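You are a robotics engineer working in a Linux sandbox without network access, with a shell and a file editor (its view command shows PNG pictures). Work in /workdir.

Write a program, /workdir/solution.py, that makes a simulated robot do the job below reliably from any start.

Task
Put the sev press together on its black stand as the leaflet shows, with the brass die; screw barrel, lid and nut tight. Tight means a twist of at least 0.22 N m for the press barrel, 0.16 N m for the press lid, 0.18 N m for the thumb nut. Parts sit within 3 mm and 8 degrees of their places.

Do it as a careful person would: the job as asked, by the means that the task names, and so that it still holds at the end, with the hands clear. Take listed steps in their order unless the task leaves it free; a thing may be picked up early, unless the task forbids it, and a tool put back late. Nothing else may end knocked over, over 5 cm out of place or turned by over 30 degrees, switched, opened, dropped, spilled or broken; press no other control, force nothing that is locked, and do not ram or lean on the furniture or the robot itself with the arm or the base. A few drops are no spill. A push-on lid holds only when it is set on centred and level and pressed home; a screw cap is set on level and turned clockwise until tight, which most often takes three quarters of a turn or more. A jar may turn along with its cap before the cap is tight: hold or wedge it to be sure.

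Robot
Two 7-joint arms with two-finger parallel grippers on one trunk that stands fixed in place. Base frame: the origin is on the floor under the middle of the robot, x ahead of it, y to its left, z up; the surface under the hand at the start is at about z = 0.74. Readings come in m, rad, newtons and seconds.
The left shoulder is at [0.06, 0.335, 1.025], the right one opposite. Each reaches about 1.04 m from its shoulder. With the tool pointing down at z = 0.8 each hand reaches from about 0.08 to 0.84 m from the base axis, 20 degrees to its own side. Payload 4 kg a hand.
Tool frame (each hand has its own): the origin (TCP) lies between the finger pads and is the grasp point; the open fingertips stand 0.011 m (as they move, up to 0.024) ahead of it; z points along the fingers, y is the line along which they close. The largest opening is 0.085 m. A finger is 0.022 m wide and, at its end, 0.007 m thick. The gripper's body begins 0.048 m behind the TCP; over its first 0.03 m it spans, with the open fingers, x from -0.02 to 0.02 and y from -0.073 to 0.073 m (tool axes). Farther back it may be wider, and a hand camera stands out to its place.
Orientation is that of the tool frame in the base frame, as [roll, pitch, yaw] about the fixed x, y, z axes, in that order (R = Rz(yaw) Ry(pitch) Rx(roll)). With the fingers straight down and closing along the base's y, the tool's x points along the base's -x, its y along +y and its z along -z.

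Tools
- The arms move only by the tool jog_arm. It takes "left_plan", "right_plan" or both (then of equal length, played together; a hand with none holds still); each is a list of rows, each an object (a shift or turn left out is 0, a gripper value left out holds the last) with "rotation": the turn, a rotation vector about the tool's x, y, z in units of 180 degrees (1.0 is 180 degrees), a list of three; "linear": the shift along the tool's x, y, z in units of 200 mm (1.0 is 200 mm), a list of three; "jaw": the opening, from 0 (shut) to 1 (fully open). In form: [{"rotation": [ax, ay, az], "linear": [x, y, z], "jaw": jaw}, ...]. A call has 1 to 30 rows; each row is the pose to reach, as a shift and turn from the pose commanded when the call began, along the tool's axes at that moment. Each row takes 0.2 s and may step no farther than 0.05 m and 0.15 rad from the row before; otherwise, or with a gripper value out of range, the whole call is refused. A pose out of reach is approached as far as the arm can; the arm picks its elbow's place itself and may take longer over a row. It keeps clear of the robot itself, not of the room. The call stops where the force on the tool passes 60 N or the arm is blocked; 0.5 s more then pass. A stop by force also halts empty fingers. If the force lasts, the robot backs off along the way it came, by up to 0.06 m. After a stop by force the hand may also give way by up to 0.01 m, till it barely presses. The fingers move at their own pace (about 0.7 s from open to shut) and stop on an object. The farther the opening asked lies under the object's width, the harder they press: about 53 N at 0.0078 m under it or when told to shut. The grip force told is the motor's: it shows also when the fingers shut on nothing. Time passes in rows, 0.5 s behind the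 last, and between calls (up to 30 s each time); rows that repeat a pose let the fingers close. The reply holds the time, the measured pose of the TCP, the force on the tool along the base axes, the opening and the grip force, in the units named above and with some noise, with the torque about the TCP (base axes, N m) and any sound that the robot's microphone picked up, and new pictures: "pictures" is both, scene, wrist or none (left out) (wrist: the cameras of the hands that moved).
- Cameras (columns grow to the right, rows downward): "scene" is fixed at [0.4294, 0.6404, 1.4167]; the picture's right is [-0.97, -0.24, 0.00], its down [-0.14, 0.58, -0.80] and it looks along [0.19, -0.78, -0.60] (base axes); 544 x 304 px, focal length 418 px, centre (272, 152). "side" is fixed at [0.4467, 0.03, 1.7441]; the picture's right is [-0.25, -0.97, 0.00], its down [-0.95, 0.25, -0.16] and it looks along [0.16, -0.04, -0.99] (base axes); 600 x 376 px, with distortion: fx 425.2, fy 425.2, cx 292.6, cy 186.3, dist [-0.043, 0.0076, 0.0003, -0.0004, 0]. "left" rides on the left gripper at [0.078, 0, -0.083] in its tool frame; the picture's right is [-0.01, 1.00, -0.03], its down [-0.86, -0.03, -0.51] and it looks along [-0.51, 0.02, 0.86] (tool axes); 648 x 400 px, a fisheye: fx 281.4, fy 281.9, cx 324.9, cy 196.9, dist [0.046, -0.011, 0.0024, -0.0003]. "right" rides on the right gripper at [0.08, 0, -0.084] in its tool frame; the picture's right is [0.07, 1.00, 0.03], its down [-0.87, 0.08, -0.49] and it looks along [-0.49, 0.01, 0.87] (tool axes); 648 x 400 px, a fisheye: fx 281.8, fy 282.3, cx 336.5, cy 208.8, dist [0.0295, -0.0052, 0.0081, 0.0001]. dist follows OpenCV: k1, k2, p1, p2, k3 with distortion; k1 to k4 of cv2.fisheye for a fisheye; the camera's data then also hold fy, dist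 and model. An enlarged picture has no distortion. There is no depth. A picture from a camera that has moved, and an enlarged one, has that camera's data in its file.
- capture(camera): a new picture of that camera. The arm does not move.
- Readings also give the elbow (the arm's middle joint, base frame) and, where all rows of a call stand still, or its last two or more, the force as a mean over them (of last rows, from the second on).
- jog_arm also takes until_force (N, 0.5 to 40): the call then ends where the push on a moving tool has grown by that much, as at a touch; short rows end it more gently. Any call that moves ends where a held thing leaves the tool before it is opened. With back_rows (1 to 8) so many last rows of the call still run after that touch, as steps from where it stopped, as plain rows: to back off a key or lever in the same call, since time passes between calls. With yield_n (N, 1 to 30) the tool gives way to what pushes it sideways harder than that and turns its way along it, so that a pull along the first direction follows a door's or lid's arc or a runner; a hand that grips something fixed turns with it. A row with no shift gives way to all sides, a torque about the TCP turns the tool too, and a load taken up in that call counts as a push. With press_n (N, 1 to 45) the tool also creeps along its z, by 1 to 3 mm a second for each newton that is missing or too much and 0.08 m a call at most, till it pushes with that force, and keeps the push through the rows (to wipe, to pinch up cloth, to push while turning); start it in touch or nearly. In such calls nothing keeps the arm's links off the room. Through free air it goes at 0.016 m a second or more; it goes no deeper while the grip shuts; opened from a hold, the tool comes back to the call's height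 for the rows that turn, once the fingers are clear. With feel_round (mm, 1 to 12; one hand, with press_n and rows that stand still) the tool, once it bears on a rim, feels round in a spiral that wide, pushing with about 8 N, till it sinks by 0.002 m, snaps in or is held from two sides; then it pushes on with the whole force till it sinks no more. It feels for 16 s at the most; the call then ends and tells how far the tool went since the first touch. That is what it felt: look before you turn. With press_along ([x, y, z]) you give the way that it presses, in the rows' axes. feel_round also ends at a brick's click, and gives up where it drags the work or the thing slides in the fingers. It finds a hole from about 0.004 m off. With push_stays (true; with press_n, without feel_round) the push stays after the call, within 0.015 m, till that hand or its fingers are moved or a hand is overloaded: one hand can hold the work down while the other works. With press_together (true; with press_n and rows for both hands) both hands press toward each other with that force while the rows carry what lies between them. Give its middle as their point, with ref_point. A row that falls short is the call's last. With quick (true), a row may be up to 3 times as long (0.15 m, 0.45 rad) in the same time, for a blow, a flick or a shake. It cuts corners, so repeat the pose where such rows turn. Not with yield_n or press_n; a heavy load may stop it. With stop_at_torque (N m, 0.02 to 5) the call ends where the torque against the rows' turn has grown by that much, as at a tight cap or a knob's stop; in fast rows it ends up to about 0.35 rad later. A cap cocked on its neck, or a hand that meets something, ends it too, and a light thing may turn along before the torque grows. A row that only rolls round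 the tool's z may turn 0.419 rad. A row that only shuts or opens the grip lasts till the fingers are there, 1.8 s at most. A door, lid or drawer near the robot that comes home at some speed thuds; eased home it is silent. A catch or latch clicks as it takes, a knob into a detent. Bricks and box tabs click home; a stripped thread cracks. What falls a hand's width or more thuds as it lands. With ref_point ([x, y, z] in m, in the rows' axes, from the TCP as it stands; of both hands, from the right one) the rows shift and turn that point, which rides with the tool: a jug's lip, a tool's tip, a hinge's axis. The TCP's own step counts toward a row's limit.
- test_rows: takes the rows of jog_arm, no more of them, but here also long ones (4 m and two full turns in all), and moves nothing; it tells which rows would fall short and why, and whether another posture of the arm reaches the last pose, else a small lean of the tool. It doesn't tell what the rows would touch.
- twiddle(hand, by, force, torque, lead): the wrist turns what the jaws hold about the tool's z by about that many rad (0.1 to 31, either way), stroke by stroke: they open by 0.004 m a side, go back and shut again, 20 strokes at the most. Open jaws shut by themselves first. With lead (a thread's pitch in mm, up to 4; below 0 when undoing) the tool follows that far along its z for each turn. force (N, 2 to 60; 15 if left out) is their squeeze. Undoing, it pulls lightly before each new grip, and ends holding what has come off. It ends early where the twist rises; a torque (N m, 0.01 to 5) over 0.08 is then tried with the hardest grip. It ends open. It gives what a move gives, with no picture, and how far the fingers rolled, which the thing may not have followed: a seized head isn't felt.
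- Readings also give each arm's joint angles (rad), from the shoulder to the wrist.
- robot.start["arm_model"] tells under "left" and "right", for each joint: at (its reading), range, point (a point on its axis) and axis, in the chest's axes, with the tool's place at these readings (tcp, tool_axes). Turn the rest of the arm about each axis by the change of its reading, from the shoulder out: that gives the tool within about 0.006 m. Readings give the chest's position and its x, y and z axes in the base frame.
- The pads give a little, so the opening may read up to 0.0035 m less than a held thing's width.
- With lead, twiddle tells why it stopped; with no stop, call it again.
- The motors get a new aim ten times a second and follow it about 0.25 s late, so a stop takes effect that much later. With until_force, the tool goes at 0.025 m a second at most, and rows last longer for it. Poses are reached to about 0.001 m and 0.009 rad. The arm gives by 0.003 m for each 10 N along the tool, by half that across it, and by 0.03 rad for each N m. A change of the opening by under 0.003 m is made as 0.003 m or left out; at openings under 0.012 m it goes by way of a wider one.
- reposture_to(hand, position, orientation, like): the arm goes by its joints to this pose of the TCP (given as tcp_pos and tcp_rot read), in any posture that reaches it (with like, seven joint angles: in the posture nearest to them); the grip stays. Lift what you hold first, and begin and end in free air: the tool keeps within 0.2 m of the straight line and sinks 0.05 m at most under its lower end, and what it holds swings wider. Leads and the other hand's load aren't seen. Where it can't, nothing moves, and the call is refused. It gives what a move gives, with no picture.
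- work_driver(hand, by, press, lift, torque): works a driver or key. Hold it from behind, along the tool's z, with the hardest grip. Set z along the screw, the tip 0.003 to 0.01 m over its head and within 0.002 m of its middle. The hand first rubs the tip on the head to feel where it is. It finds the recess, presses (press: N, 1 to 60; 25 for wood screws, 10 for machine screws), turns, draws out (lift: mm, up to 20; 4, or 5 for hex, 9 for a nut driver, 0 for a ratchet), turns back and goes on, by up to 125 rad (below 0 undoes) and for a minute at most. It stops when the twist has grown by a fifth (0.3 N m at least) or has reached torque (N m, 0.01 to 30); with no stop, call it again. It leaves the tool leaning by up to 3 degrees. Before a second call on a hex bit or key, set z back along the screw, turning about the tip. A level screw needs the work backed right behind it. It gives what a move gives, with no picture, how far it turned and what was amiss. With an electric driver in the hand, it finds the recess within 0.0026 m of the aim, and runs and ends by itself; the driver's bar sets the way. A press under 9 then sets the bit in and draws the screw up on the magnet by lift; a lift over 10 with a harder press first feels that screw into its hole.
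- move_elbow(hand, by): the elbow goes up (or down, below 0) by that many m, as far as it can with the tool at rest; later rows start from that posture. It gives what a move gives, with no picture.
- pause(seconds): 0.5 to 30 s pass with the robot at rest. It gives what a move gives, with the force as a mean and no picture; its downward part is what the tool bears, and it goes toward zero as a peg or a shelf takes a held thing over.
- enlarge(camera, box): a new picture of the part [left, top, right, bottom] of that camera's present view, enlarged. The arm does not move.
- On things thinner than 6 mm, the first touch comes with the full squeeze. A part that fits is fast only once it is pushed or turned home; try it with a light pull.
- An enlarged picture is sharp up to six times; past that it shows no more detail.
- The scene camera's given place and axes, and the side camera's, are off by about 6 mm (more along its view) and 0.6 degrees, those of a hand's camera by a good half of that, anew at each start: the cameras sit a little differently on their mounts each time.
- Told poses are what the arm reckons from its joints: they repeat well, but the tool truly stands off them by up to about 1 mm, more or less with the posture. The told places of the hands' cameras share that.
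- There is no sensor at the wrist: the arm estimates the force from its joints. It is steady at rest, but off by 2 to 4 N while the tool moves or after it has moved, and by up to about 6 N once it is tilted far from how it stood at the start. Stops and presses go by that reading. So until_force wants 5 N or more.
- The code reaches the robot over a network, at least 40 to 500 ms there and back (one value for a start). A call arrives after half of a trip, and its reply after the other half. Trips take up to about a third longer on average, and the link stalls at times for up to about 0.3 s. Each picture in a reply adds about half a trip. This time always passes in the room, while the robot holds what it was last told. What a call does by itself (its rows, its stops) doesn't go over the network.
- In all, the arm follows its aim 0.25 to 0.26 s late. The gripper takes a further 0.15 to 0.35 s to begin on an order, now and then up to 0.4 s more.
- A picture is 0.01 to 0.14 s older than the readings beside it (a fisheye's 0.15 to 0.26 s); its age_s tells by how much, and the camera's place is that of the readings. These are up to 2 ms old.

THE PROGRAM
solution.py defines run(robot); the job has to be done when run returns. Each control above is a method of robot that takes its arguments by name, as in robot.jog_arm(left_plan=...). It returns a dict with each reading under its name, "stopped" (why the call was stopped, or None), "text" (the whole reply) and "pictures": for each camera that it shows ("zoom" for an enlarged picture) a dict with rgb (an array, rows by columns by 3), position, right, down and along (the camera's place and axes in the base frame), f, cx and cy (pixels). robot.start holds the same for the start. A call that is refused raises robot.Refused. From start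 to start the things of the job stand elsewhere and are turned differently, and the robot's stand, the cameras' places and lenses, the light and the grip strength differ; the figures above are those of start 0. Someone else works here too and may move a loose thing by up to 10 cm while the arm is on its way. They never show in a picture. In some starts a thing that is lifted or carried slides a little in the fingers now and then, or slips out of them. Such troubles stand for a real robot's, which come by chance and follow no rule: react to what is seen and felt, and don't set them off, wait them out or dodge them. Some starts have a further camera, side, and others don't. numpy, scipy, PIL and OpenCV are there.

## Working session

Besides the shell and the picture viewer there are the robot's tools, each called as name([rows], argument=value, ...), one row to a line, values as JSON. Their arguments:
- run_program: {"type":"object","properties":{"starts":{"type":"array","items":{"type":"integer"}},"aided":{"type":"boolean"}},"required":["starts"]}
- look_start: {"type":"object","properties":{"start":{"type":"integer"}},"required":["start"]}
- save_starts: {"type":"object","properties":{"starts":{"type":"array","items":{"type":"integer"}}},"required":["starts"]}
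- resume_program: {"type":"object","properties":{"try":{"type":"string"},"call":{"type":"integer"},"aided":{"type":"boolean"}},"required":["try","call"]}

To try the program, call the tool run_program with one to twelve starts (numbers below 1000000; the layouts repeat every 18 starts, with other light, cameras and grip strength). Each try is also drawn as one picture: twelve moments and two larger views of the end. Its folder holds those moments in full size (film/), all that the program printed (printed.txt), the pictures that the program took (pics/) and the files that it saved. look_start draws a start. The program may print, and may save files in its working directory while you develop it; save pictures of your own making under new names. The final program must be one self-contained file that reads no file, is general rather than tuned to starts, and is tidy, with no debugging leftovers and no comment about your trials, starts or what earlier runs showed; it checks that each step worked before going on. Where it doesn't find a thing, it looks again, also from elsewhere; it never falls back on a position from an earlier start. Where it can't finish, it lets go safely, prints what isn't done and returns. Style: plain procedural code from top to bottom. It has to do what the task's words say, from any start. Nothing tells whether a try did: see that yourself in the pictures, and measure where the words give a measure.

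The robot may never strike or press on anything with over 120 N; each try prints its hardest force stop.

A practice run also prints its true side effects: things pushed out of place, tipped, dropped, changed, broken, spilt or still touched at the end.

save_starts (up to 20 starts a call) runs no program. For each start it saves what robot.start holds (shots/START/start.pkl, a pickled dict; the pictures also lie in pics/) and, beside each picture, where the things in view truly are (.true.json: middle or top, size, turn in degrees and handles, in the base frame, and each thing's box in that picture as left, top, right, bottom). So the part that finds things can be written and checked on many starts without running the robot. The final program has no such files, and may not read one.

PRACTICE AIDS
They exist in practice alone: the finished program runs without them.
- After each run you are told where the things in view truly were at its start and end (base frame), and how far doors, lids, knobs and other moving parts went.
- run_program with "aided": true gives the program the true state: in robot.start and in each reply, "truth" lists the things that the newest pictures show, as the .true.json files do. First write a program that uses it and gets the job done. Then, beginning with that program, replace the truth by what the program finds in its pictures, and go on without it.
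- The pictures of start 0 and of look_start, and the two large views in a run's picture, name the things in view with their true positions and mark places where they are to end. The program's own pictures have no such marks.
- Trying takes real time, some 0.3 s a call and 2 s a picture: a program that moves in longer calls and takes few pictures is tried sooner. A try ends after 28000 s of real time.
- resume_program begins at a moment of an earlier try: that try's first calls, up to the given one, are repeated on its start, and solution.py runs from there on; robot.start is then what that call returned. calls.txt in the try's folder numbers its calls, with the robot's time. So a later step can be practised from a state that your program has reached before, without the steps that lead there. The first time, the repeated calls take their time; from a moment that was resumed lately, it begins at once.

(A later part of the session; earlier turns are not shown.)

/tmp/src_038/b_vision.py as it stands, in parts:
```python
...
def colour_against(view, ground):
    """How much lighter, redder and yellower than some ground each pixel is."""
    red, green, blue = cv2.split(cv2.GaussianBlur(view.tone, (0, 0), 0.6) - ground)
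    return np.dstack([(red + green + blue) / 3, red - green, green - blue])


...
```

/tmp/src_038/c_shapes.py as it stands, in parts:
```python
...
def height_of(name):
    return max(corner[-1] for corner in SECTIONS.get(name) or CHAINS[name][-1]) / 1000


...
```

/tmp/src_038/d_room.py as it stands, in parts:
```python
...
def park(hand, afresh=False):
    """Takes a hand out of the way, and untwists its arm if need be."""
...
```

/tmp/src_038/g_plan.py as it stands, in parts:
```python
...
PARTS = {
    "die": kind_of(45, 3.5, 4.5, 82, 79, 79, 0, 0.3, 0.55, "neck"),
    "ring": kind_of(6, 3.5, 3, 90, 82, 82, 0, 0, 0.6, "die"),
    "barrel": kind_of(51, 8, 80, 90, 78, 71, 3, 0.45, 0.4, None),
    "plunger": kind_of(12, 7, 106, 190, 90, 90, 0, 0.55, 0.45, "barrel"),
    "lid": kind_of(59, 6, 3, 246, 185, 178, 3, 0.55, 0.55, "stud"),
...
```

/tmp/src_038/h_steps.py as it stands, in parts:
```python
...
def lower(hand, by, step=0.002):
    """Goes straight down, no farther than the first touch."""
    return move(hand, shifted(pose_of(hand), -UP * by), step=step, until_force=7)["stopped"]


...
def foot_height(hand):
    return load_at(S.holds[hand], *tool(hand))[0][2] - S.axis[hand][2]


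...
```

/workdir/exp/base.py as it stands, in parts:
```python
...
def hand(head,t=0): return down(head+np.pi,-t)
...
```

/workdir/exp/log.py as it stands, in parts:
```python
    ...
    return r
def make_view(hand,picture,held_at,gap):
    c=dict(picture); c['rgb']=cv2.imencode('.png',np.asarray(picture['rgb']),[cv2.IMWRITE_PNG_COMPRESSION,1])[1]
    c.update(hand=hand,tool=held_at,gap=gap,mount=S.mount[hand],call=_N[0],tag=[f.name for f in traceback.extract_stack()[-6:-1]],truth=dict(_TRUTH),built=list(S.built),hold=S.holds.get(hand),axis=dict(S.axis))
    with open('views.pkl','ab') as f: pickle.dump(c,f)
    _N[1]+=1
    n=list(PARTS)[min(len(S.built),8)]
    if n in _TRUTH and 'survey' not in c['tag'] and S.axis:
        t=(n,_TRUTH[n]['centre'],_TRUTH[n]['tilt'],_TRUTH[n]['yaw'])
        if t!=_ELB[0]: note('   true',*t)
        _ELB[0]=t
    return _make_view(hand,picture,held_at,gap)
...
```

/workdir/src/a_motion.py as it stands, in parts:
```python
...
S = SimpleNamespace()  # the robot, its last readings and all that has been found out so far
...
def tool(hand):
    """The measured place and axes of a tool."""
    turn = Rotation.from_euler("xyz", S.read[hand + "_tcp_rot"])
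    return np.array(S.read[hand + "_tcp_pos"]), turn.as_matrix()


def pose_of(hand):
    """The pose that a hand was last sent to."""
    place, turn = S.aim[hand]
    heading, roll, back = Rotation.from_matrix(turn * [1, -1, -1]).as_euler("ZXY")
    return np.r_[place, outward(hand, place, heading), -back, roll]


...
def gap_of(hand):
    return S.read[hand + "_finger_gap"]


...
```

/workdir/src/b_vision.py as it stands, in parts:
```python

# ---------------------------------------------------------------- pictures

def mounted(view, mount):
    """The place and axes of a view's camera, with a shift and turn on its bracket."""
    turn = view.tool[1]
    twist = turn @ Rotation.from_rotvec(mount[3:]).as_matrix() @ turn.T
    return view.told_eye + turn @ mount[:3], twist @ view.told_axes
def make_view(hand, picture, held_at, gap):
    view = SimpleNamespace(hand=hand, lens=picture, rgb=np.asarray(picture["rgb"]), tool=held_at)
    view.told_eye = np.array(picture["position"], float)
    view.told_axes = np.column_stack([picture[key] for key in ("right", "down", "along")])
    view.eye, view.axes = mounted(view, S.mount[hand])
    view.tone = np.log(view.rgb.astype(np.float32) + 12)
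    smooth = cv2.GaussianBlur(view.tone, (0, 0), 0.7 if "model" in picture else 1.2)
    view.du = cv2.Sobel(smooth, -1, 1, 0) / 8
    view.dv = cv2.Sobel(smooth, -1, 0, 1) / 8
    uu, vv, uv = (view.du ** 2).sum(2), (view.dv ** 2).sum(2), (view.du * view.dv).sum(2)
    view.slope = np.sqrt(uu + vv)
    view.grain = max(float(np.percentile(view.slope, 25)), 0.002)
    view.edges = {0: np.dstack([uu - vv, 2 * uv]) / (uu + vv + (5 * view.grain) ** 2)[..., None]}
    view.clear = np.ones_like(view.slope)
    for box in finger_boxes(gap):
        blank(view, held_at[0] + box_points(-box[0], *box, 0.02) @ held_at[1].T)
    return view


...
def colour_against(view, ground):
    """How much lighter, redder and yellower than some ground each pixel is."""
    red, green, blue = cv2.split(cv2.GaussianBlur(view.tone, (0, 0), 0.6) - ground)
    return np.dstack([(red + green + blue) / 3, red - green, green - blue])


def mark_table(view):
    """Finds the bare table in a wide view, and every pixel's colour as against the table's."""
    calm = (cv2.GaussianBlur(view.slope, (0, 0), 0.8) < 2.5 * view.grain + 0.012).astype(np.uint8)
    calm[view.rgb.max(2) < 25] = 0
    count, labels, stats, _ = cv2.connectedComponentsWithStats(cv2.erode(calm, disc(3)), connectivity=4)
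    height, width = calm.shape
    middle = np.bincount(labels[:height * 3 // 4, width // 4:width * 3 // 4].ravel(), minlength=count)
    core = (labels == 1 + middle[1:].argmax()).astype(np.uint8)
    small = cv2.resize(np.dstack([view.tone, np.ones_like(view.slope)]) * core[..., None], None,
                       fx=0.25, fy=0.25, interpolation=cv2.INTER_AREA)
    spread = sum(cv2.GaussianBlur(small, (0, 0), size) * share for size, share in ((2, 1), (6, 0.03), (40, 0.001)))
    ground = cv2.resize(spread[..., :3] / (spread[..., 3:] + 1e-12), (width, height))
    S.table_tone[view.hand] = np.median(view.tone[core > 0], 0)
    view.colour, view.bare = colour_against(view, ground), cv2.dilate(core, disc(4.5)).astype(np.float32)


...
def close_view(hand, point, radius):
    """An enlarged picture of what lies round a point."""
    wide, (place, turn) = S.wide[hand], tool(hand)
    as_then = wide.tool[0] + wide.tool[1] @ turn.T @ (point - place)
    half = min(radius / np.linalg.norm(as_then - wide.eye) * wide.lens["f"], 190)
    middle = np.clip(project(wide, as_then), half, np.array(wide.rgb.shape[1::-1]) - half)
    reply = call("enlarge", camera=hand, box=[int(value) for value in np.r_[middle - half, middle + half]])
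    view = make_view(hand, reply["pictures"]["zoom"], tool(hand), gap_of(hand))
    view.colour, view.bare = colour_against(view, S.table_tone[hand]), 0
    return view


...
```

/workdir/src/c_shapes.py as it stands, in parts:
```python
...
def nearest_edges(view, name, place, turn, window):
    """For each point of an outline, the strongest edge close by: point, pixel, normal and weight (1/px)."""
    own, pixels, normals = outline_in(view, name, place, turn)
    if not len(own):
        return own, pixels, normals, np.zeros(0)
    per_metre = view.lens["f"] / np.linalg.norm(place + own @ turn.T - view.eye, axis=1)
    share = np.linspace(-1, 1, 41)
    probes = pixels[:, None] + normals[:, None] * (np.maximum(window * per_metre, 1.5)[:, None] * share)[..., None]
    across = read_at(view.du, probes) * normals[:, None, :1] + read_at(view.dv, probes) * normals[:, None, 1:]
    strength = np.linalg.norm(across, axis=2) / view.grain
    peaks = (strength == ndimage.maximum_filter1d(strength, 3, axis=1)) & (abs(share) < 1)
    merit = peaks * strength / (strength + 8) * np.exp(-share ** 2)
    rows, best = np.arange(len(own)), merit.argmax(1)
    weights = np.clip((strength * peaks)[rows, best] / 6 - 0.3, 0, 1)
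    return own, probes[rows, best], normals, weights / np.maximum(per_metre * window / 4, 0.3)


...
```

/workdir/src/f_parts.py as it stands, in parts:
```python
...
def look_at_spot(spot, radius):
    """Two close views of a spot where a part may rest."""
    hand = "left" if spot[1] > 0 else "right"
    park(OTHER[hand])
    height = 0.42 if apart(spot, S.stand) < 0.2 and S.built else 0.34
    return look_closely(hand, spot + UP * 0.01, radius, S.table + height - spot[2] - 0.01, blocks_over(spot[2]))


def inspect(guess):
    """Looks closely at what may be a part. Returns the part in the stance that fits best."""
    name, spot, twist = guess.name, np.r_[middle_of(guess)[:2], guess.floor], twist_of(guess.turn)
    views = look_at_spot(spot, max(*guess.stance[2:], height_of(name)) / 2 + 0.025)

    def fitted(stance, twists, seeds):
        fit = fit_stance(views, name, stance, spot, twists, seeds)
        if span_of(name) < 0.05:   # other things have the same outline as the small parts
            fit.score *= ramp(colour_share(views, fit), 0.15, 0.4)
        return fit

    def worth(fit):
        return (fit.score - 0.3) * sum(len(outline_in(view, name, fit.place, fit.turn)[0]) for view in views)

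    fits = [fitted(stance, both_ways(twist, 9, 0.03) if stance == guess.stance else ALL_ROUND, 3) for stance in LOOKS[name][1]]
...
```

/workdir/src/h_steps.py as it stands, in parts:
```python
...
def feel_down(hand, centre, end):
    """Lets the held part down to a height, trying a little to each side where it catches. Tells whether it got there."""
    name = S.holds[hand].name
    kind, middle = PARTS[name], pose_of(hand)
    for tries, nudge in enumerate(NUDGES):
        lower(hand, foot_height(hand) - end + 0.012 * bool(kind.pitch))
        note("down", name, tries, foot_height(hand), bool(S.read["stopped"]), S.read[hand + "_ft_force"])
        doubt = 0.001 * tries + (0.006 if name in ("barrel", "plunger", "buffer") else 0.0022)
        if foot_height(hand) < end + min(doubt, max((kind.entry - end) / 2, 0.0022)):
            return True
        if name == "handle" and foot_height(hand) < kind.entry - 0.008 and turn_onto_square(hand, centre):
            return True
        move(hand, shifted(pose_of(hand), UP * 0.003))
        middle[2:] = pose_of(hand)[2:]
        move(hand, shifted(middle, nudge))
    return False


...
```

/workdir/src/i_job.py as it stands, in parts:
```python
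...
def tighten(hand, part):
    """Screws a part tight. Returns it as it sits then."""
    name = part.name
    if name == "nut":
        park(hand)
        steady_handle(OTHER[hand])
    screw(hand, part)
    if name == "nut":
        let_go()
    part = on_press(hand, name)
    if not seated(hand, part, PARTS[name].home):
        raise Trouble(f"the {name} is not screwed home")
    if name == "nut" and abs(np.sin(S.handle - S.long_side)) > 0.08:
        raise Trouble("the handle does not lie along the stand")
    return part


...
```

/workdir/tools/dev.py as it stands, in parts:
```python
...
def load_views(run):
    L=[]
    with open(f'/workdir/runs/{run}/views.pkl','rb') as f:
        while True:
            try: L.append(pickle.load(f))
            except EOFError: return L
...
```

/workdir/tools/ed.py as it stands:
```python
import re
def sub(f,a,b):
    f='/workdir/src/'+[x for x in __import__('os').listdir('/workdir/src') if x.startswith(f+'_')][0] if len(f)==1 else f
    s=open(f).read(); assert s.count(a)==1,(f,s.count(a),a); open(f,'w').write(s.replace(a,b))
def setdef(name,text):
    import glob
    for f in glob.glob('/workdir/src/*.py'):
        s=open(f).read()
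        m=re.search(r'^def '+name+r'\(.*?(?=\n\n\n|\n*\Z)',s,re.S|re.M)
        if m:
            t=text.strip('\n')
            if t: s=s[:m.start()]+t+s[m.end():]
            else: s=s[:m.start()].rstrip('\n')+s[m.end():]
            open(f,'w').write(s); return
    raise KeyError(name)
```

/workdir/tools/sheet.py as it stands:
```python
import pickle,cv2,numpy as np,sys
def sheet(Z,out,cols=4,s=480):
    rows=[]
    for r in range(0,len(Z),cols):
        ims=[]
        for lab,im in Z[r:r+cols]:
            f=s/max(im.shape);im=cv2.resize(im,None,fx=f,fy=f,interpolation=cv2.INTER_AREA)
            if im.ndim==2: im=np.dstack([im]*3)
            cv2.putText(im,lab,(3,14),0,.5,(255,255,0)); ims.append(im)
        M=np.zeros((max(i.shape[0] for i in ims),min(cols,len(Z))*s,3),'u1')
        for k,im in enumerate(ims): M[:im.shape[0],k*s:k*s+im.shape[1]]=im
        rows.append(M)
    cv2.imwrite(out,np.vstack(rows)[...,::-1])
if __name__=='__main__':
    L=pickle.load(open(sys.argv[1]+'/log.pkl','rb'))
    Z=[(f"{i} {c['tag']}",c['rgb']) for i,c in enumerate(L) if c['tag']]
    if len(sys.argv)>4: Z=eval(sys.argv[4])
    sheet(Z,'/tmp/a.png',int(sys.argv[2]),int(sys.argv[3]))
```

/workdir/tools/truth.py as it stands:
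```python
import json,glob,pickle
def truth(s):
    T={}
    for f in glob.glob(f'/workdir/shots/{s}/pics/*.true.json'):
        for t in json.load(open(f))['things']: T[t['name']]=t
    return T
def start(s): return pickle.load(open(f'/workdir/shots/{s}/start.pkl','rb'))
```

View /tmp/o.png

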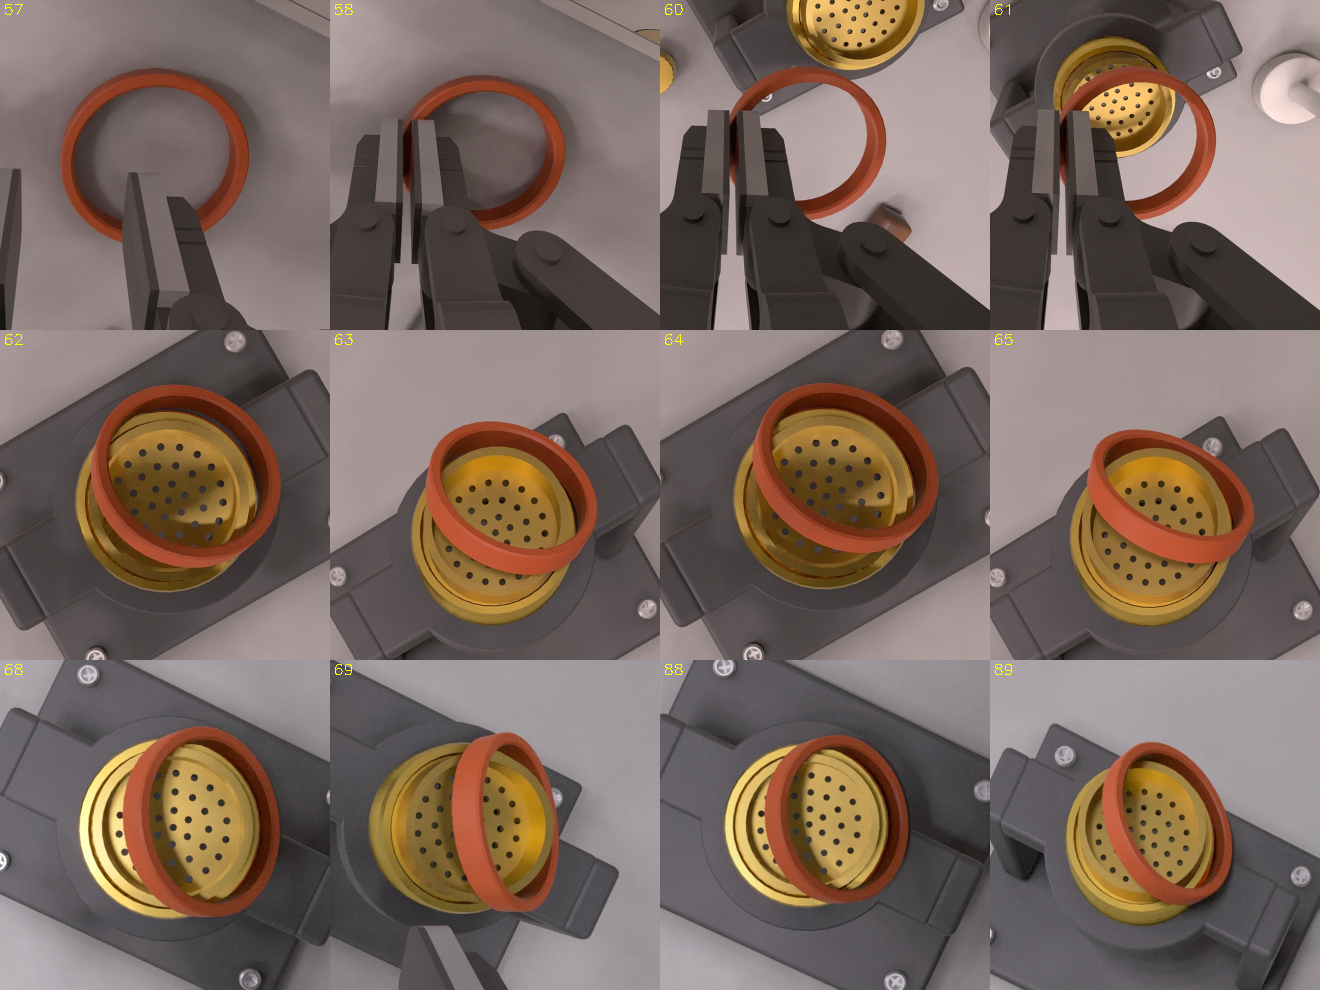

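```bash
cd /workdir && f(){ awk -v a=$2 -v b=$3 '{c=substr($1,2)+0} c>=a && c<=b' runs/$1/log.txt | grep -vE "settle|straighten|  mid|guess|down barrel [2-7]" | cut -c1-170; }; f 039_start122 150 330; echo; f 039_start130 560 847 | awk '!/stroke/ || NR%4==0'; echo; f 039_start125 170 260 | cut -c1-230 | head -30
```

```text
c154 v74 t430    true ring [0.664, -0.047, 0.82] 0 -78
c157 v75 t434 on press ring 0.9074 [0.57 -0.98 82.72] 0.0415 -0.001
c157 v75 t434 ===== barrel real 1090 cpu 144
c167 v84 t486    true barrel [0.894, 0.168, 0.763] 93 90
c170 v85 t490 inspect barrel [0.6864 -0.0129] 1.625 [0.8945 0.1699 0.7627] 1.579 0.894
c170 v85 t490 plan barrel True left 2.831 [0.89 0.2 0.78 1.58 -0.6 -0.5] [0.6554 -0.0579 0.9379 0.6364 1.017 0] 0.026
c176 v86 t500 last look barrel 0.7194 [-0.03 -1.32 -0.17]
c182 v87 t510    true barrel [0.897, 0.166, 0.762] 93 159
c182 v87 t510   first 0.3807 [1.82 0.24 -1.02] -0.0044 0.0513 72.3
c185 v88 t517    true barrel [0.615, -0.049, 0.909] 3 -125
c187 v89 t520    true barrel [0.664, -0.046, 0.909] 3 -125
c187 v89 t520 load barrel 0.3839 0.4604 0.0513 72.2
c187 v89 t520   raw change [-1.39 0.61 3.7] 0.005
c187 v89 t520   change [1.3 0.65 0.4] 0.005
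c192 v89 t529 down barrel 0 0.0959 True [2.6, 6.0, -1.0]
c195 v89 t534 down barrel 1 0.096 True [3.0, 5.1, -1.2]
c216 v89 t567 down barrel 8 0.096 True [2.2, 6.4, -1.9]
c222 v90 t574    true barrel [0.615, -0.049, 0.909] 3 -125
c224 v91 t576    true barrel [0.664, -0.046, 0.908] 3 -125
c224 v91 t576 load barrel 0.431 0.4554 0.0513 71.8
c224 v91 t576   raw change [-3.14 0.05 1.94] 0.011
c224 v91 t576   change [-2.09 0.06 0.67] 0.011
c229 v91 t586 down barrel 0 0.0938 True [1.8, 5.7, -0.4]
c232 v91 t591 down barrel 1 0.094 True [3.0, 6.0, -2.3]
c253 v91 t623 down barrel 8 0.0939 True [3.3, 6.2, -2.0]
c256 v91 t627 TROUBLE the barrel would not go on
c257 v91 t627 set down barrel [0.42 0.18 0.8 -1.55 -0.6 0]
c268 v91 t660 ===== barrel real 1429 cpu 174
c271 v92 t665    true barrel [0.432, 0.211, 0.763] 93 -13
c274 v93 t668 on press barrel 0.4085 [1.08 -0.72 73.96] 0.0055 0
c286 v103 t723 inspect barrel [0.8467 0.0907] 1.625 [0.4331 0.2118 0.7627] -1.633 1
c286 v103 t723 plan barrel True left 1.745 [0.43 0.19 0.77 -1.63 -0.5 0] [0.67 -0.04 0.94 -1.76 1.13 0] 0.0451
c294 v105 t735 on press ring 0.9305 [0.91 -1.19 82.51] 0.0185 -0.0002
c297 v106 t742 last look barrel 0.8335 [-0.4765 -0.1353 0.2042]
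c302 v107 t751   first 0.7091 [-0.1465 0.5976 -0.0475] -0.0004 0.0508 71.9
c305 v108 t757    true barrel [0.699, -0.01, 0.914] 1 62
c307 v109 t759    true barrel [0.666, -0.047, 0.914] 1 62
c307 v109 t759 load barrel 0.7529 0.7491 0.0504 71.1
c307 v109 t759   raw change [-0.0756 -0.3151 -0.2925] -0.0078
c307 v109 t759   change [-0.4816 -0.3215 0.1226] -0.0078
c312 v109 t769 down barrel 0 0.0779 True [-3.8, 2.7, 3.6]
c318 v110 t779    true barrel [0.664, -0.047, 0.872] 0 63
c321 v111 t783 on press barrel 0.902 [-0.15 -0.01 78.11] 0.0057 -0
c321 v111 t783 stroke [-2.27 0.44 -1.56 0.5]
c323 v112 t788 last look barrel 0.8927 [-0.3166 -0.4149 0.0885]

c561 v193 t1108    true nut [0.712, 0.222, 0.74] 0 59
c564 v194 t1111 inspect nut [0.7261 0.2195] 0 [0.7119 0.2216 0.739] -0 0.8953
c564 v194 t1111 plan nut True left 0.271 [0.7075 0.2244 0.7616 -0.5597 0.5 0] [0.6221 0.0988 1.038 -0.3868 0.4995 0] 0.0248
c569 v195 t1120 last look nut 0.6823 [-0.4793 -0.383 -0.0911]
c576 v196 t1128   first 0.6636 [-1.8 0.19 2.34] -0.0044 0.0279 18.6
c579 v197 t1133    true nut [0.599, 0.137, 1.016] 0 69
c579 v197 t1133 aim stud 0.6051 [0.7874 -0.4866 -0.0151]
c580 v198 t1133    true nut [0.599, 0.137, 1.015] 0 69
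c582 v199 t1136    true nut [0.629, 0.097, 1.016] 0 69
c582 v199 t1136 load nut 0.6702 0.7332 0.0279 18.6
c582 v199 t1136   raw change [-0.3739 -0.0299 0.5863] -0.0058
c582 v199 t1136   change [-0.067 -0.0432 0.2111] -0.0058
c587 v199 t1143 down nut 0 0.2421 True [-0.7, 2.6, 0.2]
c592 v200 t1147    true nut [0.628, 0.097, 0.982] 0 69
c595 v201 t1150 on press nut 0.653 [-1.75 0.81 244.6] 0.0552 -0.0004
c595 v201 t1150   handle 0.5509 89.58 89.41
c608 v202 t1177    true nut [0.628, 0.097, 0.982] 0 71
c608 v202 t1177 last look nut 0.6501 [0.7055 0.1764 -0.0539]
c616 v202 t1191 stroke 2 False -0.0967 18 0.0096
c632 v202 t1234 stroke 10 False -0.0201 31.7 0.012
c648 v202 t1277 stroke 18 False -0.0044 31.9 0.012
c664 v202 t1319 stroke 26 False 0.0057 31.7 0.012
c680 v202 t1363 stroke 34 False -0.1684 31.9 0.012
c696 v202 t1406 stroke 42 False 0.0884 31.5 0.012
c712 v202 t1450 stroke 50 False -0.0424 31.3 0.012
c728 v202 t1492 stroke 58 False -0.0927 31.8 0.012
c732 v202 t1503 TROUBLE the nut did not come tight
c738 v202 t1521 ===== nut real 3725 cpu 219
c742 v203 t1528    true nut [0.628, 0.097, 0.975] 0 66
c745 v204 t1530 on press nut 0.6577 [0.4 0.53 234.8] 0.0297 -0.0001
c745 v204 t1530   handle 0.5336 89.39 89.41
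c758 v205 t1557    true nut [0.628, 0.097, 0.975] 0 65
c758 v205 t1557 last look nut 0.7121 [0.6718 0.1548 -0.0693]
c775 v205 t1594 stroke 5.4 False 0.1802 31.7 0.012
c791 v205 t1635 stroke 12.6 False 0.0859 31.6 0.012
c807 v205 t1676 stroke 19.8 False 0.1446 31.9 0.012
c823 v205 t1716 stroke 27 False 0.4022 31.6 0.012
c839 v206 t1753    true nut [0.629, 0.096, 0.974] 0 -55
c842 v207 t1756 on press nut 0.6493 [1.53 -0.34 233.6] 0.0163 -0.0001
c842 v207 t1756   handle 0.5357 88.81 89.41
c847 v207 t1768 end real 4582 cpu 224

c170 v77 t436 down barrel 0 0.0792 True [1.7, -1.6, -0.5]
c173 v77 t439 test left hand would fall short: row 6, 7, 8 (row 6: joint 1 at its end (1 is at the shoulder); short by 0.002 m and 0.105 rad; another posture of the arm 
c174 v77 t439 test left hand would fall short: row 7, 8, 9 (row 7: joint 1 at its end (1 is at the shoulder); short by 0.001 m and 0.07 rad; another posture of the arm r
c175 v77 t439 test left hand would fall short: row 8, 9, 10 (row 8: joint 1 at its end (1 is at the shoulder); short by 0.003 m and 0.14 rad; another posture of the arm 
c181 v78 t447    true barrel [0.661, 0.133, 0.873] 0 73
c185 v79 t453 on press barrel 0.8433 [0.09 -0.43 76.4] 0.0058 0
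c185 v79 t453 stroke [-2.22 0.68 -1.32 0.5]
c188 v80 t459 last look barrel 0.8 [0.0932 -0.0926 -0.1702]
c194 v80 t470    >> ['left hand out of reach, approached as far as the arm can: row 8 (row 8: joint 1 at its end (1 is at the should']
c197 v80 t477 stroke 2 False 0.057 18.3 0.0095
c198 v80 t481    >> ['left hand out of reach, approached as far as the arm can: row 15 (row 15: joint 1 at its end (1 is at the shou']
c201 v80 t488 stroke 4 False -0.0128 28.6 0.0116
c202 v80 t492    >> ['left hand out of reach, approached as far as the arm can: row 15 (row 15: joint 1 at its end (1 is at the shou']
c205 v80 t499 stroke 6 False -0.0038 32 0.012
c206 v80 t503    >> ['left hand out of reach, approached as far as the arm can: row 15 (row 15: joint 1 at its end (1 is at the shou']
c209 v80 t511 stroke 8 False -0.0045 31.7 0.012
c210 v80 t515    >> ['left hand out of reach, approached as far as the arm can: row 15 (row 15: joint 1 at its end (1 is at the shou']
c213 v80 t522 stroke 10 False 0.1083 31.5 0.012
c214 v80 t525    >> ['left hand out of reach, approached as far as the arm can: row 15 (row 15: joint 1 at its end (1 is at the shou']
c217 v80 t533 stroke 12 False -0.0244 32.1 0.012
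c218 v80 t537    >> ['left hand out of reach, approached as far as the arm can: row 15 (row 15: joint 1 at its end (1 is at the shou']
c221 v80 t544 stroke 14 False 0.0742 31.7 0.012
c222 v80 t547    >> ['left hand out of reach, approached as far as the arm can: row 15 (row 15: joint 1 at its end (1 is at the shou']
c225 v80 t555 stroke 16 False 0.0304 32.1 0.012
c226 v80 t559    >> ['left hand out of reach, approached as far as the arm can: row 15 (row 15: joint 1 at its end (1 is at the shou']
c229 v80 t566 stroke 18 False 0.1359 31.2 0.012
c230 v80 t569    >> ['left hand out of reach, approached as far as the arm can: row 15 (row 15: joint 1 at its end (1 is at the shou']
c233 v80 t576 stroke 20 False 0.343 31.7 0.012
c234 v80 t580    >> ['left hand out of reach, approached as far as the arm can: row 15 (row 15: joint 1 at its end (1 is at the shou']
c237 v80 t587 stroke 22 False 0.3259 31.9 0.012
```

```bash
cd /workdir && cat tools/tw.sh; tools/tw.sh 039 9 | cut -c1-150; grep -E " stroke [0-9]" runs/039_start130/log.txt | tail -46 | awk '{printf "%.2f ",$7}'
```

```text
#!/bin/bash
for d in /workdir/runs/$1*; do grep -qE "stroke [0-9]" $d/log.txt || continue; echo -n "$(basename $d): "; grep -E "stroke [0-9[]|===== (barrel|lid|nut)" $d/log.txt | awk -v N=${2:-7} 'function fl(){if(n){printf " %s(%d,F%d):",nm,n,f; for(i=(n>N?n-N+1:1);i<=n;i++) printf " %d",v[i]}; n=0} /=====/{fl(); nm=$5; next} /stroke \[/{next} {v[++n]=$7*100; f=$8} END{fl(); print ""}'; done
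039_start120:  barrel(10,F36): -2 -2 1 -3 -3 7 184 173 164 lid(10,F36): 19 3 11 15 -12 4 169 135 142 nut(30,F36): 9 16 1 -4 -8 15 59 25 79
039_start121:  barrel(10,F35): 7 17 -5 13 -2 18 76 60 88 lid(10,F33): -5 -1 -8 -5 8 -5 46 67 76 nut(31,F32): 1 -4 0 -2 6 23 17 34 34
039_start122:  barrel(10,F35): 2 5 3 0 13 -1 27 62 72 lid(10,F32): 5 0 3 0 1 1 141 134 124 nut(30,F38): 4 1 3 -2 -1 6 49 31 29
039_start123:  barrel(10,F40): 16 -3 -1 0 4 -14 148 36 91 lid(10,F29): 0 10 -2 3 3 5 95 77 116 nut(31,F27): 0 28 81 17 12 9 61 43 22
039_start124:  barrel(10,F32): 1 -2 -2 7 -3 0 178 158 111 lid(10,F37): -15 -1 -2 1 0 10 183 162 178 nut(27,F33): 1 -2 5 -8 8 16 72 77 81
039_start125:  barrel(12,F31): 0 10 -2 7 3 13 34 32 39 lid(10,F31): 2 5 2 -2 1 5 42 35 38 nut(35,F31): 4 3 1 5 4 8 32 66 37
039_start128:  barrel(10,F35): 0 1 -1 -3 -13 -3 85 82 87 lid(10,F39): 22 2 16 1 -5 -1 75 61 58 nut(27,F34): 0 -3 -3 -4 6 8 56 42 43
039_start129:  barrel(10,F32): -4 -13 3 13 0 -6 60 38 35 lid(10,F37): 5 14 10 -1 -2 -12 58 59 81 nut(29,F33): 1 6 -2 -10 20 44 -5 32 39
039_start130:  barrel(11,F31): 4 -1 0 14 1 34 49 10 40 lid(10,F32): -13 -4 -18 0 -1 17 89 93 68 nut(30,F31): 13 10 5 -4 9 4 12 -9 -1 nut(16,F31): 14 1
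039_start131:  barrel(11,F33): 6 1 -14 17 7 72 33 26 29 lid(10,F34): 7 8 0 0 -1 -1 23 35 30 nut(35,F32): -2 0 1 5 4 20 39 39 27
-0.10 -0.00 -0.00 -0.02 -0.02 0.03 0.12 0.05 -0.00 0.05 -0.13 -0.02 0.01 -0.08 -0.13 0.08 -0.17 0.16 0.35 0.15 0.09 0.14 0.10 0.06 -0.04 0.09 0.05 0.12 -0.09 -0.01 0.15 0.32 0.18 0.05 0.16 0.14 0.09 0.14 0.13 0.20 0.14 0.28 0.13 0.17 0.40 0.36 
```

```bash
cd /workdir && cat > tools/nt.py <<'E'
import sys,glob,re,numpy as np
for d in sorted(sum((glob.glob(f'/workdir/runs/{r}_*') for r in sys.argv[1:]),[])):
    part=None; runs=[]
    for l in open(d+'/log.txt'):
        w=l.split()
        if len(w)>4 and w[3]=='=====': part=w[4]
        if len(w)>4 and w[3]=='plan' and w[5]=='True': hand=w[6]
        if len(w)>4 and w[3]=='stroke':
            if w[4][0]=='[': runs.append([part,hand[0]+' '+' '.join(w[5:]),[]])
            else: runs[-1][2].append((float(w[4]),float(w[6]),float(w[7])))
    s=d[-12:]
    for p,st,v in runs:
        if not v: continue
        v=np.array(v); s+=' | %s %.0f F%.0f T%.2f'%(p[0],v[-1,0],v[-1,2],np.median(v[-3:,1]))
        if p=='nut': s+=' run %.2f %.2f sd %.2f %s'%(np.mean(v[:len(v)//2,1]),np.mean(v[len(v)//2:-4,1]),np.std(v[:-4,1]),st)
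    print(s)
E
python tools/nt.py 037 039 2>/dev/null
```

```text
037_start110 | b 20 F33 T0.66 | l 20 F33 T0.83 | n 51 F84 T0.31 run 0.01 0.09 sd 0.07 l -0.06 -1.66 0.65]
037_start111 | b 20 F22 T0.41 | l 20 F23 T0.38 | n 43 F23 T0.25 run 0.03 0.02 sd 0.09 l -0.3 -1.7 0.5]
037_start112 | b 24 F47 T0.52 | l 20 F53 T1.21 | n 43 F42 T0.47 run 0.06 0.12 sd 0.10 l -0.2 -2 0.5]
037_start113 | b 22 F22 T0.45 | l 20 F22 T1.05 | n 41 F22 T0.68 run 0.04 0.06 sd 0.08 r 1.47 0.27 0.5]
037_start114 | b 24 F34 T0.39 | l 18 F34 T0.63 | n 41 F33 T0.45 run 0.04 0.04 sd 0.07 r 1.54 0.14 0.65]
037_start115 | b 20 F34 T0.93 | l 20 F41 T1.09 | n 49 F34 T0.17 run 0.03 0.06 sd 0.06 r 1.92 0.12 0.65] | n 5 F40 T0.57 run 0.82 nan sd nan r 1.92 0.12 0.65]
037_start116 | b 22 F32 T0.52 | l 20 F32 T0.62 | n 41 F32 T0.30 run 0.03 0.03 sd 0.03 r 1.27 0.27 0.65]
037_start117 | b 20 F33 T1.25 | l 20 F34 T1.80 | n 42 F34 T0.91 run 0.07 0.04 sd 0.06 l -0.23 -1.83 0.5]
037_start118 | b 38 F20 T0.30 | l 24 F20 T0.27 | n 59 F20 T0.16 run 0.03 0.09 sd 0.09 r 1.35 0.15 0.65]
037_start119 | b 22 F30 T0.74 | l 20 F31 T1.00 | n 61 F45 T-0.04 run 0.03 -0.00 sd 0.05 l 0.04 -1.76 0.65] | n 60 F45 T0.05 run 0.02 -0.00 sd 0.05 l 1.4 0.2 0.65] | n 61 F46 T0.07 run 0.00 -0.01 sd 0.05 l 0.04 -1.76 0.65] | n 60 F42 T0.06 run 0.01 -0.00 sd 0.03 l 1.4 0.2 0.65] | n 61 F47 T0.04 run 0.01 0.01 sd 0.06 l 0.04 -1.76 0.65] | n 60 F47 T0.04 run 0.01 0.01 sd 0.03 l 1.4 0.2 0.65] | n 61 F46 T0.03 run 0.02 -0.01 sd 0.06 l 0.04 -1.76 0.65] | n 60 F42 T0.00 run 0.02 0.02 sd 0.04 l 1.6 0.2 0.65] | n 61 F48 T0.01 run 0.01 -0.01 sd 0.06 l 0.04 -1.76 0.65] | n 60 F45 T0.01 run -0.00 0.02 sd 0.04 l 1.6 0.2 0.65] | n 61 F45 T-0.08 run 0.01 0.02 sd 0.06 l 0.04 -1.76 0.65] | n 60 F52 T0.07 run -0.00 0.00 sd 0.03 l 1.4 0.2 0.65] | n 61 F44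 T0.08 run 0.03 0.01 sd 0.05 l 0.04 -1.76 0.65] | n 59 F52 T0.09 run -0.00 0.01 sd 0.04 l 1.4 0.2 0.65]
039_start120 | b 20 F37 T1.73 | l 20 F37 T1.43 | n 42 F36 T0.59 run 0.09 0.04 sd 0.13 r 1.65 0.25 0.65]
039_start121 | b 20 F35 T0.76 | l 20 F34 T0.67 | n 43 F33 T0.34 run -0.00 0.02 sd 0.05 r 1.6 0.2 0.65]
039_start122 | b 20 F36 T0.63 | l 20 F33 T1.34 | n 42 F39 T0.31 run 0.02 0.02 sd 0.02 l -0.16 -1.56 0.65]
039_start123 | b 20 F41 T0.91 | l 20 F29 T0.95 | n 50 F27 T0.44 run 0.01 0.12 sd 0.17 l -0.12 -1.72 0.65]
039_start124 | b 20 F32 T1.58 | l 20 F37 T1.78 | n 43 F34 T0.78 run 0.03 0.02 sd 0.06 r 1.8 0.2 0.65]
039_start125 | b 24 F32 T0.34 | l 20 F32 T0.39 | n 42 F31 T0.38 run 0.01 0.02 sd 0.02 r 1.46 0.26 0.65]
039_start126
039_start127
039_start128 | b 20 F35 T0.86 | l 20 F39 T0.61 | n 43 F35 T0.44 run 0.02 0.02 sd 0.06 l -0.06 -1.66 0.65]
039_start129 | b 20 F32 T0.38 | l 20 F38 T0.59 | n 46 F34 T0.32 run -0.03 0.03 sd 0.08 l -0.1 -1.7 0.65]
039_start130 | b 22 F32 T0.41 | l 20 F32 T0.89 | n 60 F32 T-0.01 run -0.02 0.09 sd 0.11 l -0.19 -2.19 0.5] | n 29 F31 T0.36 run 0.15 0.19 sd 0.07 l -0.19 -1.99 0.5]
039_start131 | b 22 F34 T0.29 | l 20 F34 T0.31 | n 42 F32 T0.39 run 0.04 0.01 sd 0.05 r 1.47 0.27 0.5]
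```

```bash
cd /workdir && cat > /tmp/t40.py <<'E'
exec(open('/workdir/tools/dev.py').read())
for run in ('039_start130','039_start123','037_start115'):
    L=load_views(run); last=None
    for i,c in enumerate(L):
        if len(c['built'])==8 and 'nut' in c['truth'] and c['truth']['nut']['centre'][2]>.9:
            s=' '.join('%s %s %s %s|'%(n,c['truth'][n]['foot_top_z'],c['truth'][n]['tilt'],c['truth'][n]['yaw']) for n in('plunger','handle','washer','nut') if n in c['truth'])
            if s!=last: print(run[-3:],i,c['call'],s)
            last=s
E
python /tmp/t40.py; python - <<'E'
import pickle,numpy as np
np.set_printoptions(precision=2,suppress=True,linewidth=200)
with open('/workdir/runs/039_start130/moves.pkl','rb') as f:
    while True:
        try: n,name,k,b,aim,r=pickle.load(f)
        except EOFError: break
        if (683<=n<=731 or 770<n<790) and name=='jog_arm' and len(k['left_plan'])==17 and r['left_grip_force']>5:
            print(n,r['left_finger_gap'],r['left_grip_force'],r['left_ft_force'],r['left_torque'][2],'|',r['right_ft_force'],r['right_torque'][2],r['right_finger_gap'],r['left_tcp_rot'][2],r['right_tcp_rot'][2])
E
```

```text
130 197 579 plunger [0.824, 0.98] 0 171.0| handle [0.949, 0.967] 0 89.0| washer [0.967, 0.969] 0 123.0| nut [1.01, 1.022] 0 69.0|
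130 198 580 plunger [0.824, 0.98] 0 171.0| handle [0.949, 0.967] 0 89.0| washer [0.967, 0.969] 0 123.0| nut [1.009, 1.022] 0 69.0|
130 199 582 plunger [0.824, 0.98] 0 171.0| handle [0.949, 0.967] 0 89.0| washer [0.967, 0.969] 0 123.0| nut [1.01, 1.022] 0 69.0|
130 200 592 plunger [0.824, 0.98] 0 171.0| handle [0.949, 0.967] 0 89.0| washer [0.967, 0.969] 0 123.0| nut [0.976, 0.988] 0 69.0|
130 202 608 plunger [0.824, 0.98] 0 173.0| handle [0.949, 0.967] 0 90.0| washer [0.967, 0.969] 0 123.0| nut [0.976, 0.988] 0 71.0|
130 203 742 plunger [0.824, 0.98] 0 170.0| handle [0.949, 0.967] 0 89.0| washer [0.967, 0.969] 0 121.0| nut [0.969, 0.981] 0 66.0|
130 205 758 plunger [0.824, 0.98] 0 170.0| handle [0.949, 0.967] 0 89.0| washer [0.967, 0.969] 0 121.0| nut [0.969, 0.981] 0 65.0|
130 206 839 plunger [0.824, 0.98] 0 168.0| handle [0.949, 0.967] 0 89.0| washer [0.966, 0.968] 0 113.0| nut [0.968, 0.98] 0 -55.0|
123 281 914 plunger [0.829, 0.985] 0 85.0| handle [0.954, 0.972] 0 92.0| washer [0.972, 0.974] 0 -56.0| nut [1.016, 1.028] 0 -22.0|
123 283 917 plunger [0.829, 0.985] 0 85.0| handle [0.954, 0.972] 0 92.0| washer [0.972, 0.974] 0 -56.0| nut [1.015, 1.027] 0 -22.0|
123 284 927 plunger [0.829, 0.985] 0 87.0| handle [0.954, 0.972] 0 91.0| washer [0.972, 0.974] 0 -60.0| nut [0.981, 0.993] 0 -22.0|
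123 286 943 plunger [0.829, 0.985] 0 88.0| handle [0.954, 0.972] 0 93.0| washer [0.972, 0.974] 0 -58.0| nut [0.981, 0.993] 0 -22.0|
123 287 1084 plunger [0.829, 0.985] 0 81.0| handle [0.954, 0.972] 0 92.0| washer [0.972, 0.974] 0 -60.0| nut [0.974, 0.986] 0 -164.0|
115 446 1409 plunger [0.832, 0.988] 0 -88.0| handle [0.957, 0.975] 0 -88.0| washer [0.975, 0.977] 0 -75.0| nut [1.018, 1.03] 180 176.0|
115 449 1422 plunger [0.832, 0.988] 0 -88.0| handle [0.957, 0.975] 0 -88.0| washer [0.975, 0.977] 0 -75.0| nut [0.984, 0.996] 180 176.0|
115 451 1437 plunger [0.832, 0.988] 0 -88.0| handle [0.957, 0.975] 0 -89.0| washer [0.975, 0.977] 0 -76.0| nut [0.984, 0.996] 180 176.0|
115 452 1562 plunger [0.832, 0.988] 0 -100.0| handle [0.956, 0.975] 0 -89.0| washer [0.974, 0.976] 0 -79.0| nut [0.976, 0.988] 180 -1.0|
115 454 1581 plunger [0.832, 0.988] 0 -100.0| handle [0.956, 0.974] 0 -89.0| washer [0.974, 0.976] 0 -79.0| nut [0.976, 0.988] 180 -1.0|
115 455 1606 plunger [0.832, 0.988] 0 -101.0| handle [0.956, 0.975] 0 -89.0| washer [0.974, 0.976] 0 -80.0| nut [0.976, 0.988] 180 -2.0|
683 0.0279 32.1 [1.7, 3.0, 1.3] 0.16 | [-3.6, -3.7, -0.5] 0.05 0.022 -2.185 1.578
687 0.0272 31.9 [0.2, 1.3, 2.4] 0.33 | [-2.1, -3.0, -0.4] -0.13 0.022 -2.171 1.557
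691 0.0272 31.8 [0.2, 0.3, 1.8] 0.27 | [-3.5, -1.8, 0.0] -0.12 0.022 -2.176 1.562
695 0.0272 31.5 [0.7, -0.5, 2.9] 0.11 | [-3.1, -0.3, -1.3] 0.08 0.022 -2.18 1.562
699 0.0272 31.3 [1.8, 0.1, 2.9] 0.17 | [-4.0, -3.0, -0.7] -0.09 0.022 -2.183 1.562
703 0.0272 31.5 [2.1, 0.4, 2.9] 0.2 | [-4.4, -3.1, -1.8] -0.27 0.022 -2.18 1.564
707 0.0272 31.7 [-0.2, -0.5, 1.5] 0.22 | [-2.4, -2.0, -0.8] 0.08 0.022 -2.185 1.568
711 0.0272 31.3 [0.9, -0.3, 1.2] 0.2 | [-2.8, -3.5, -1.8] 0.05 0.022 -2.18 1.567
715 0.0272 31.8 [0.0, 0.2, 2.1] 0.15 | [-2.0, -2.5, -0.8] 0.27 0.022 -2.187 1.569
719 0.0272 31.4 [0.3, -0.4, 1.7] 0.04 | [-3.8, -2.7, -0.8] 0.02 0.022 -2.185 1.571
723 0.0276 31.9 [0.8, -0.1, 2.9] 0.16 | [-3.2, -1.8, -0.7] 0.03 0.022 -2.178 1.569
727 0.0276 31.8 [1.1, -0.3, 1.8] -0.03 | [-2.7, -4.1, -1.1] 0.15 0.022 -2.18 1.569
731 0.0276 31.6 [1.3, 0.2, 0.3] 0.13 | [-2.9, -3.1, -0.5] 0.09 0.022 -2.187 1.569
774 0.0276 31.7 [1.7, -1.3, 2.0] 0.14 | [-1.8, -1.9, -0.8] 0.07 0.022 -1.982 1.553
778 0.0276 31.2 [1.6, 0.2, 2.2] 0.19 | [-3.1, -1.2, 0.4] -0.21 0.022 -1.979 1.554
782 0.0276 31.6 [0.2, 1.0, 2.8] 0.25 | [-2.0, -2.8, 0.4] -0.11 0.022 -1.979 1.552
786 0.0279 32.0 [0.7, 0.0, 2.8] 0.16 | [-2.8, -1.7, 1.6] -0.06 0.022 -1.977 1.553
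```

```bash
cd /workdir && python - <<'E'
import pickle,numpy as np,glob
tot=0
for d in sorted(glob.glob('/workdir/runs/03[4-9]_*/moves.pkl')):
  with open(d,'rb') as f:
    while True:
        try: n,name,k,b,aim,r=pickle.load(f)
        except EOFError: break
        if k.get('until_force')==20:
            tot+=1
            if r['stopped']: print(d[14:27],n,r['stopped'][:100])
print(tot)
E
grep -h "down ring\|down washer" runs/03[5-9]_*/log.txt | awk '{print $5,$6,$7,$8}' | sort | uniq -c | sort -k2,3 -k4 | awk '{printf "%s:%s/%s/%s/%s  ",$1,substr($2,1,1),$3,$4,substr($5,1,1)}'; echo; grep -h "on press ring" runs/03[5-9]_*/log.txt | awk '{printf "%.2f/%d ",$7,$10}'
```

```text
037_start115/ 390 stopped in row 8 (right hand): the held thing left the tool; the commanded pose is now the measured 
039_start123/ 260 stopped in row 5 (left hand): the force on the tool changed by as much as was asked; the commanded p
43
1:d/ring/[0.37/0  2:d/ring/[0.41/0  1:r/0/0.0865/F  1:r/0/0.0868/F  1:r/0/0.0871/F  1:r/0/0.0872/F  1:r/0/0.0873/F  2:r/0/0.0875/F  2:r/0/0.0876/F  4:r/0/0.0877/F  1:r/0/0.0878/F  3:r/0/0.0879/F  3:r/0/0.088/F  1:r/0/0.0881/F  2:r/0/0.0882/F  1:r/0/0.0883/F  2:r/0/0.0885/F  3:r/0/0.0886/F  1:r/0/0.0887/F  2:r/0/0.0888/F  2:r/0/0.089/F  1:r/0/0.0893/F  2:r/0/0.0898/F  1:r/1/0.0897/F  1:r/1/0.0899/F  1:r/1/0.0903/F  1:r/2/0.0877/F  1:r/2/0.089/F  1:r/2/0.0893/F  1:r/3/0.0898/F  1:r/4/0.0899/F  1:r/5/0.0892/F  1:w/0/0.2379/F  1:w/0/0.2381/F  1:w/0/0.2382/F  3:w/0/0.2384/F  3:w/0/0.2385/F  3:w/0/0.2386/F  3:w/0/0.2387/F  2:w/0/0.2388/F  2:w/0/0.2389/F  3:w/0/0.239/F  4:w/0/0.2391/F  1:w/0/0.2393/F  2:w/0/0.2394/F  1:w/0/0.2395/F  1:w/0/0.2402/F  1:w/0/0.2408/F  
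0.85/81 0.83/82 0.80/81 0.84/81 0.92/82 0.81/81 0.80/81 0.80/81 0.76/82 0.81/81 0.90/82 0.80/83 0.89/82 0.46/81 0.46/83 0.72/81 0.80/82 0.48/80 0.45/81 0.48/83 0.48/83 0.47/81 0.46/83 0.46/81 0.45/84 0.46/84 0.47/81 0.84/81 0.87/81 0.78/81 0.83/82 0.84/82 0.84/82 0.70/82 0.47/81 0.46/81 0.42/81 0.41/81 0.47/84 0.47/84 0.42/81 0.41/81 0.47/82 0.47/82 0.42/81 0.41/80 0.47/81 0.47/84 0.40/81 0.41/81 0.47/82 0.46/84 0.39/84 0.41/81 0.46/84 0.47/83 0.41/80 0.40/81 0.47/83 0.47/81 0.40/81 0.41/81 0.46/81 0.45/81 0.42/81 0.41/80 0.46/84 0.46/81 0.42/81 0.39/81 0.52/81 0.54/81 0.74/82 0.77/81 0.79/81 0.88/81 0.51/82 0.50/82 0.86/83 0.38/84 0.37/84 0.55/81 0.55/81 0.49/81 0.49/81 0.57/82 0.55/82 0.49/84 0.49/81 0.88/81 0.85/82 0.86/82 0.86/82 0.86/82 0.82/81 0.86/81 0.85/81 0.72/81 0.87/81 0.91/82 0.93/82 0.53/85 0.52/87 0.46/81 0.49/83 0.47/82 0.46/81 0.83/82 0.87/82 0.70/82 0.84/81 0.88/81 0.80/81 0.83/81 
```

```bash
cd /workdir && python - <<'E'
exec(open('tools/ed.py').read())
# memory
sub('b','''def make_view(hand''','''def tone_of(view):
    return np.log(view.rgb.astype(np.float32) + 12)


def make_view(hand''')
sub('b','''    view.tone = np.log(view.rgb.astype(np.float32) + 12)
    smooth = cv2.GaussianBlur(view.tone, (0, 0), 0.7 if "model" in picture else 1.2)
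    view.du = cv2.Sobel(smooth, -1, 1, 0) / 8
    view.dv = cv2.Sobel(smooth, -1, 0, 1) / 8
    uu, vv, uv = (view.du ** 2).sum(2), (view.dv ** 2).sum(2), (view.du * view.dv).sum(2)
''','''    smooth = cv2.GaussianBlur(tone_of(view), (0, 0), 0.7 if "model" in picture else 1.2)
    du, dv = cv2.Sobel(smooth, -1, 1, 0) / 8, cv2.Sobel(smooth, -1, 0, 1) / 8
    view.du, view.dv = (np.round(change / TONE_STEP).astype(np.int16) for change in (du, dv))
    uu, vv, uv = (du ** 2).sum(2), (dv ** 2).sum(2), (du * dv).sum(2)
''')
sub('b','''# ---------------------------------------------------------------- pictures

''','''# ---------------------------------------------------------------- pictures

TONE_STEP = 0.00005   # gradients are kept as whole numbers of such steps, to save memory


''')
sub('b','cv2.GaussianBlur(view.tone, (0, 0), 0.6)','cv2.GaussianBlur(tone_of(view), (0, 0), 0.6)')
sub('b','''    small = cv2.resize(np.dstack([view.tone,''','''    tone = tone_of(view)
    small = cv2.resize(np.dstack([tone,''')
sub('b','np.median(view.tone[core > 0], 0)','np.median(tone[core > 0], 0)')
sub('c','strength = np.linalg.norm(across, axis=2) / view.grain','strength = np.linalg.norm(across, axis=2) * TONE_STEP / view.grain')
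sub('b','''    view = make_view(hand, reply["pictures"]["zoom"], tool(hand), gap_of(hand))
    view.colour, view.bare = colour_against(view, S.table_tone[hand]), 0
    return view
''','''    return make_view(hand, reply["pictures"]["zoom"], tool(hand), gap_of(hand))
''')
sub('f','''    views = look_at_spot(spot, max(*guess.stance[2:], height_of(name)) / 2 + 0.025)
''','''    views = look_at_spot(spot, max(*guess.stance[2:], height_of(name)) / 2 + 0.025)
    for view in views:
        view.colour, view.bare = colour_against(view, S.table_tone[view.hand]), 0
''')
# ring down to a touch
sub('h','''        lower(hand, foot_height(hand) - end + 0.012 * bool(kind.pitch))
''','''        lower(hand, foot_height(hand) - end + beyond)
''')
sub('h','''    kind, middle = PARTS[name], pose_of(hand)
    for tries''','''    kind, middle = PARTS[name], pose_of(hand)
    beyond = 0.012 if kind.pitch else 0.003 * (name == "ring")   # these go on till they touch
    for tries''')
# screwing from the rest posture
sub('i','''    if name == "nut":
        park(hand)
        steady_handle''','''    park(hand)
    if name == "nut":
        steady_handle''')
E
grep -n "\.colour\|\.bare\|colour_share(" src/*.py | cut -c1-130
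```

```text
src/b_vision.py:87:    view.colour, view.bare = colour_against(view, ground), cv2.dilate(core, disc(4.5)).astype(np.float32)
src/d_room.py:81:            solid &= read_at(view.bare * view.clear, fine(project(view, COARSE + UP * (S.table + low)))) < 0.5
src/e_find.py:58:    light, red, yellow = cv2.split(view.colour)
src/f_parts.py:6:    _, red, yellow = cv2.split(view.colour)
src/f_parts.py:11:    _, red, yellow = cv2.split(view.colour)
src/f_parts.py:16:    light, red, yellow = cv2.split(view.colour)
src/f_parts.py:21:    return grey(view) * ramp(view.colour[..., 0], -0.6, -0.3) * (1 - view.bare)
src/f_parts.py:67:def colour_share(views, part):
src/f_parts.py:113:        along_x, along_y = np.gradient(read_at(view.colour, pixels)[..., 0])
src/f_parts.py:148:            part.merit = part.score * ramp(colour_share(near, part), 0.4, 0.9)
src/f_parts.py:221:        view.colour, view.bare = colour_against(view, S.table_tone[view.hand]), 0
src/f_parts.py:226:            fit.score *= ramp(colour_share(views, fit), 0.15, 0.4)
src/f_parts.py:240:    note("inspect", name, np.array([fit.score for fit in fits]), part.stance[0], middle_of(part), twist_of(part
```

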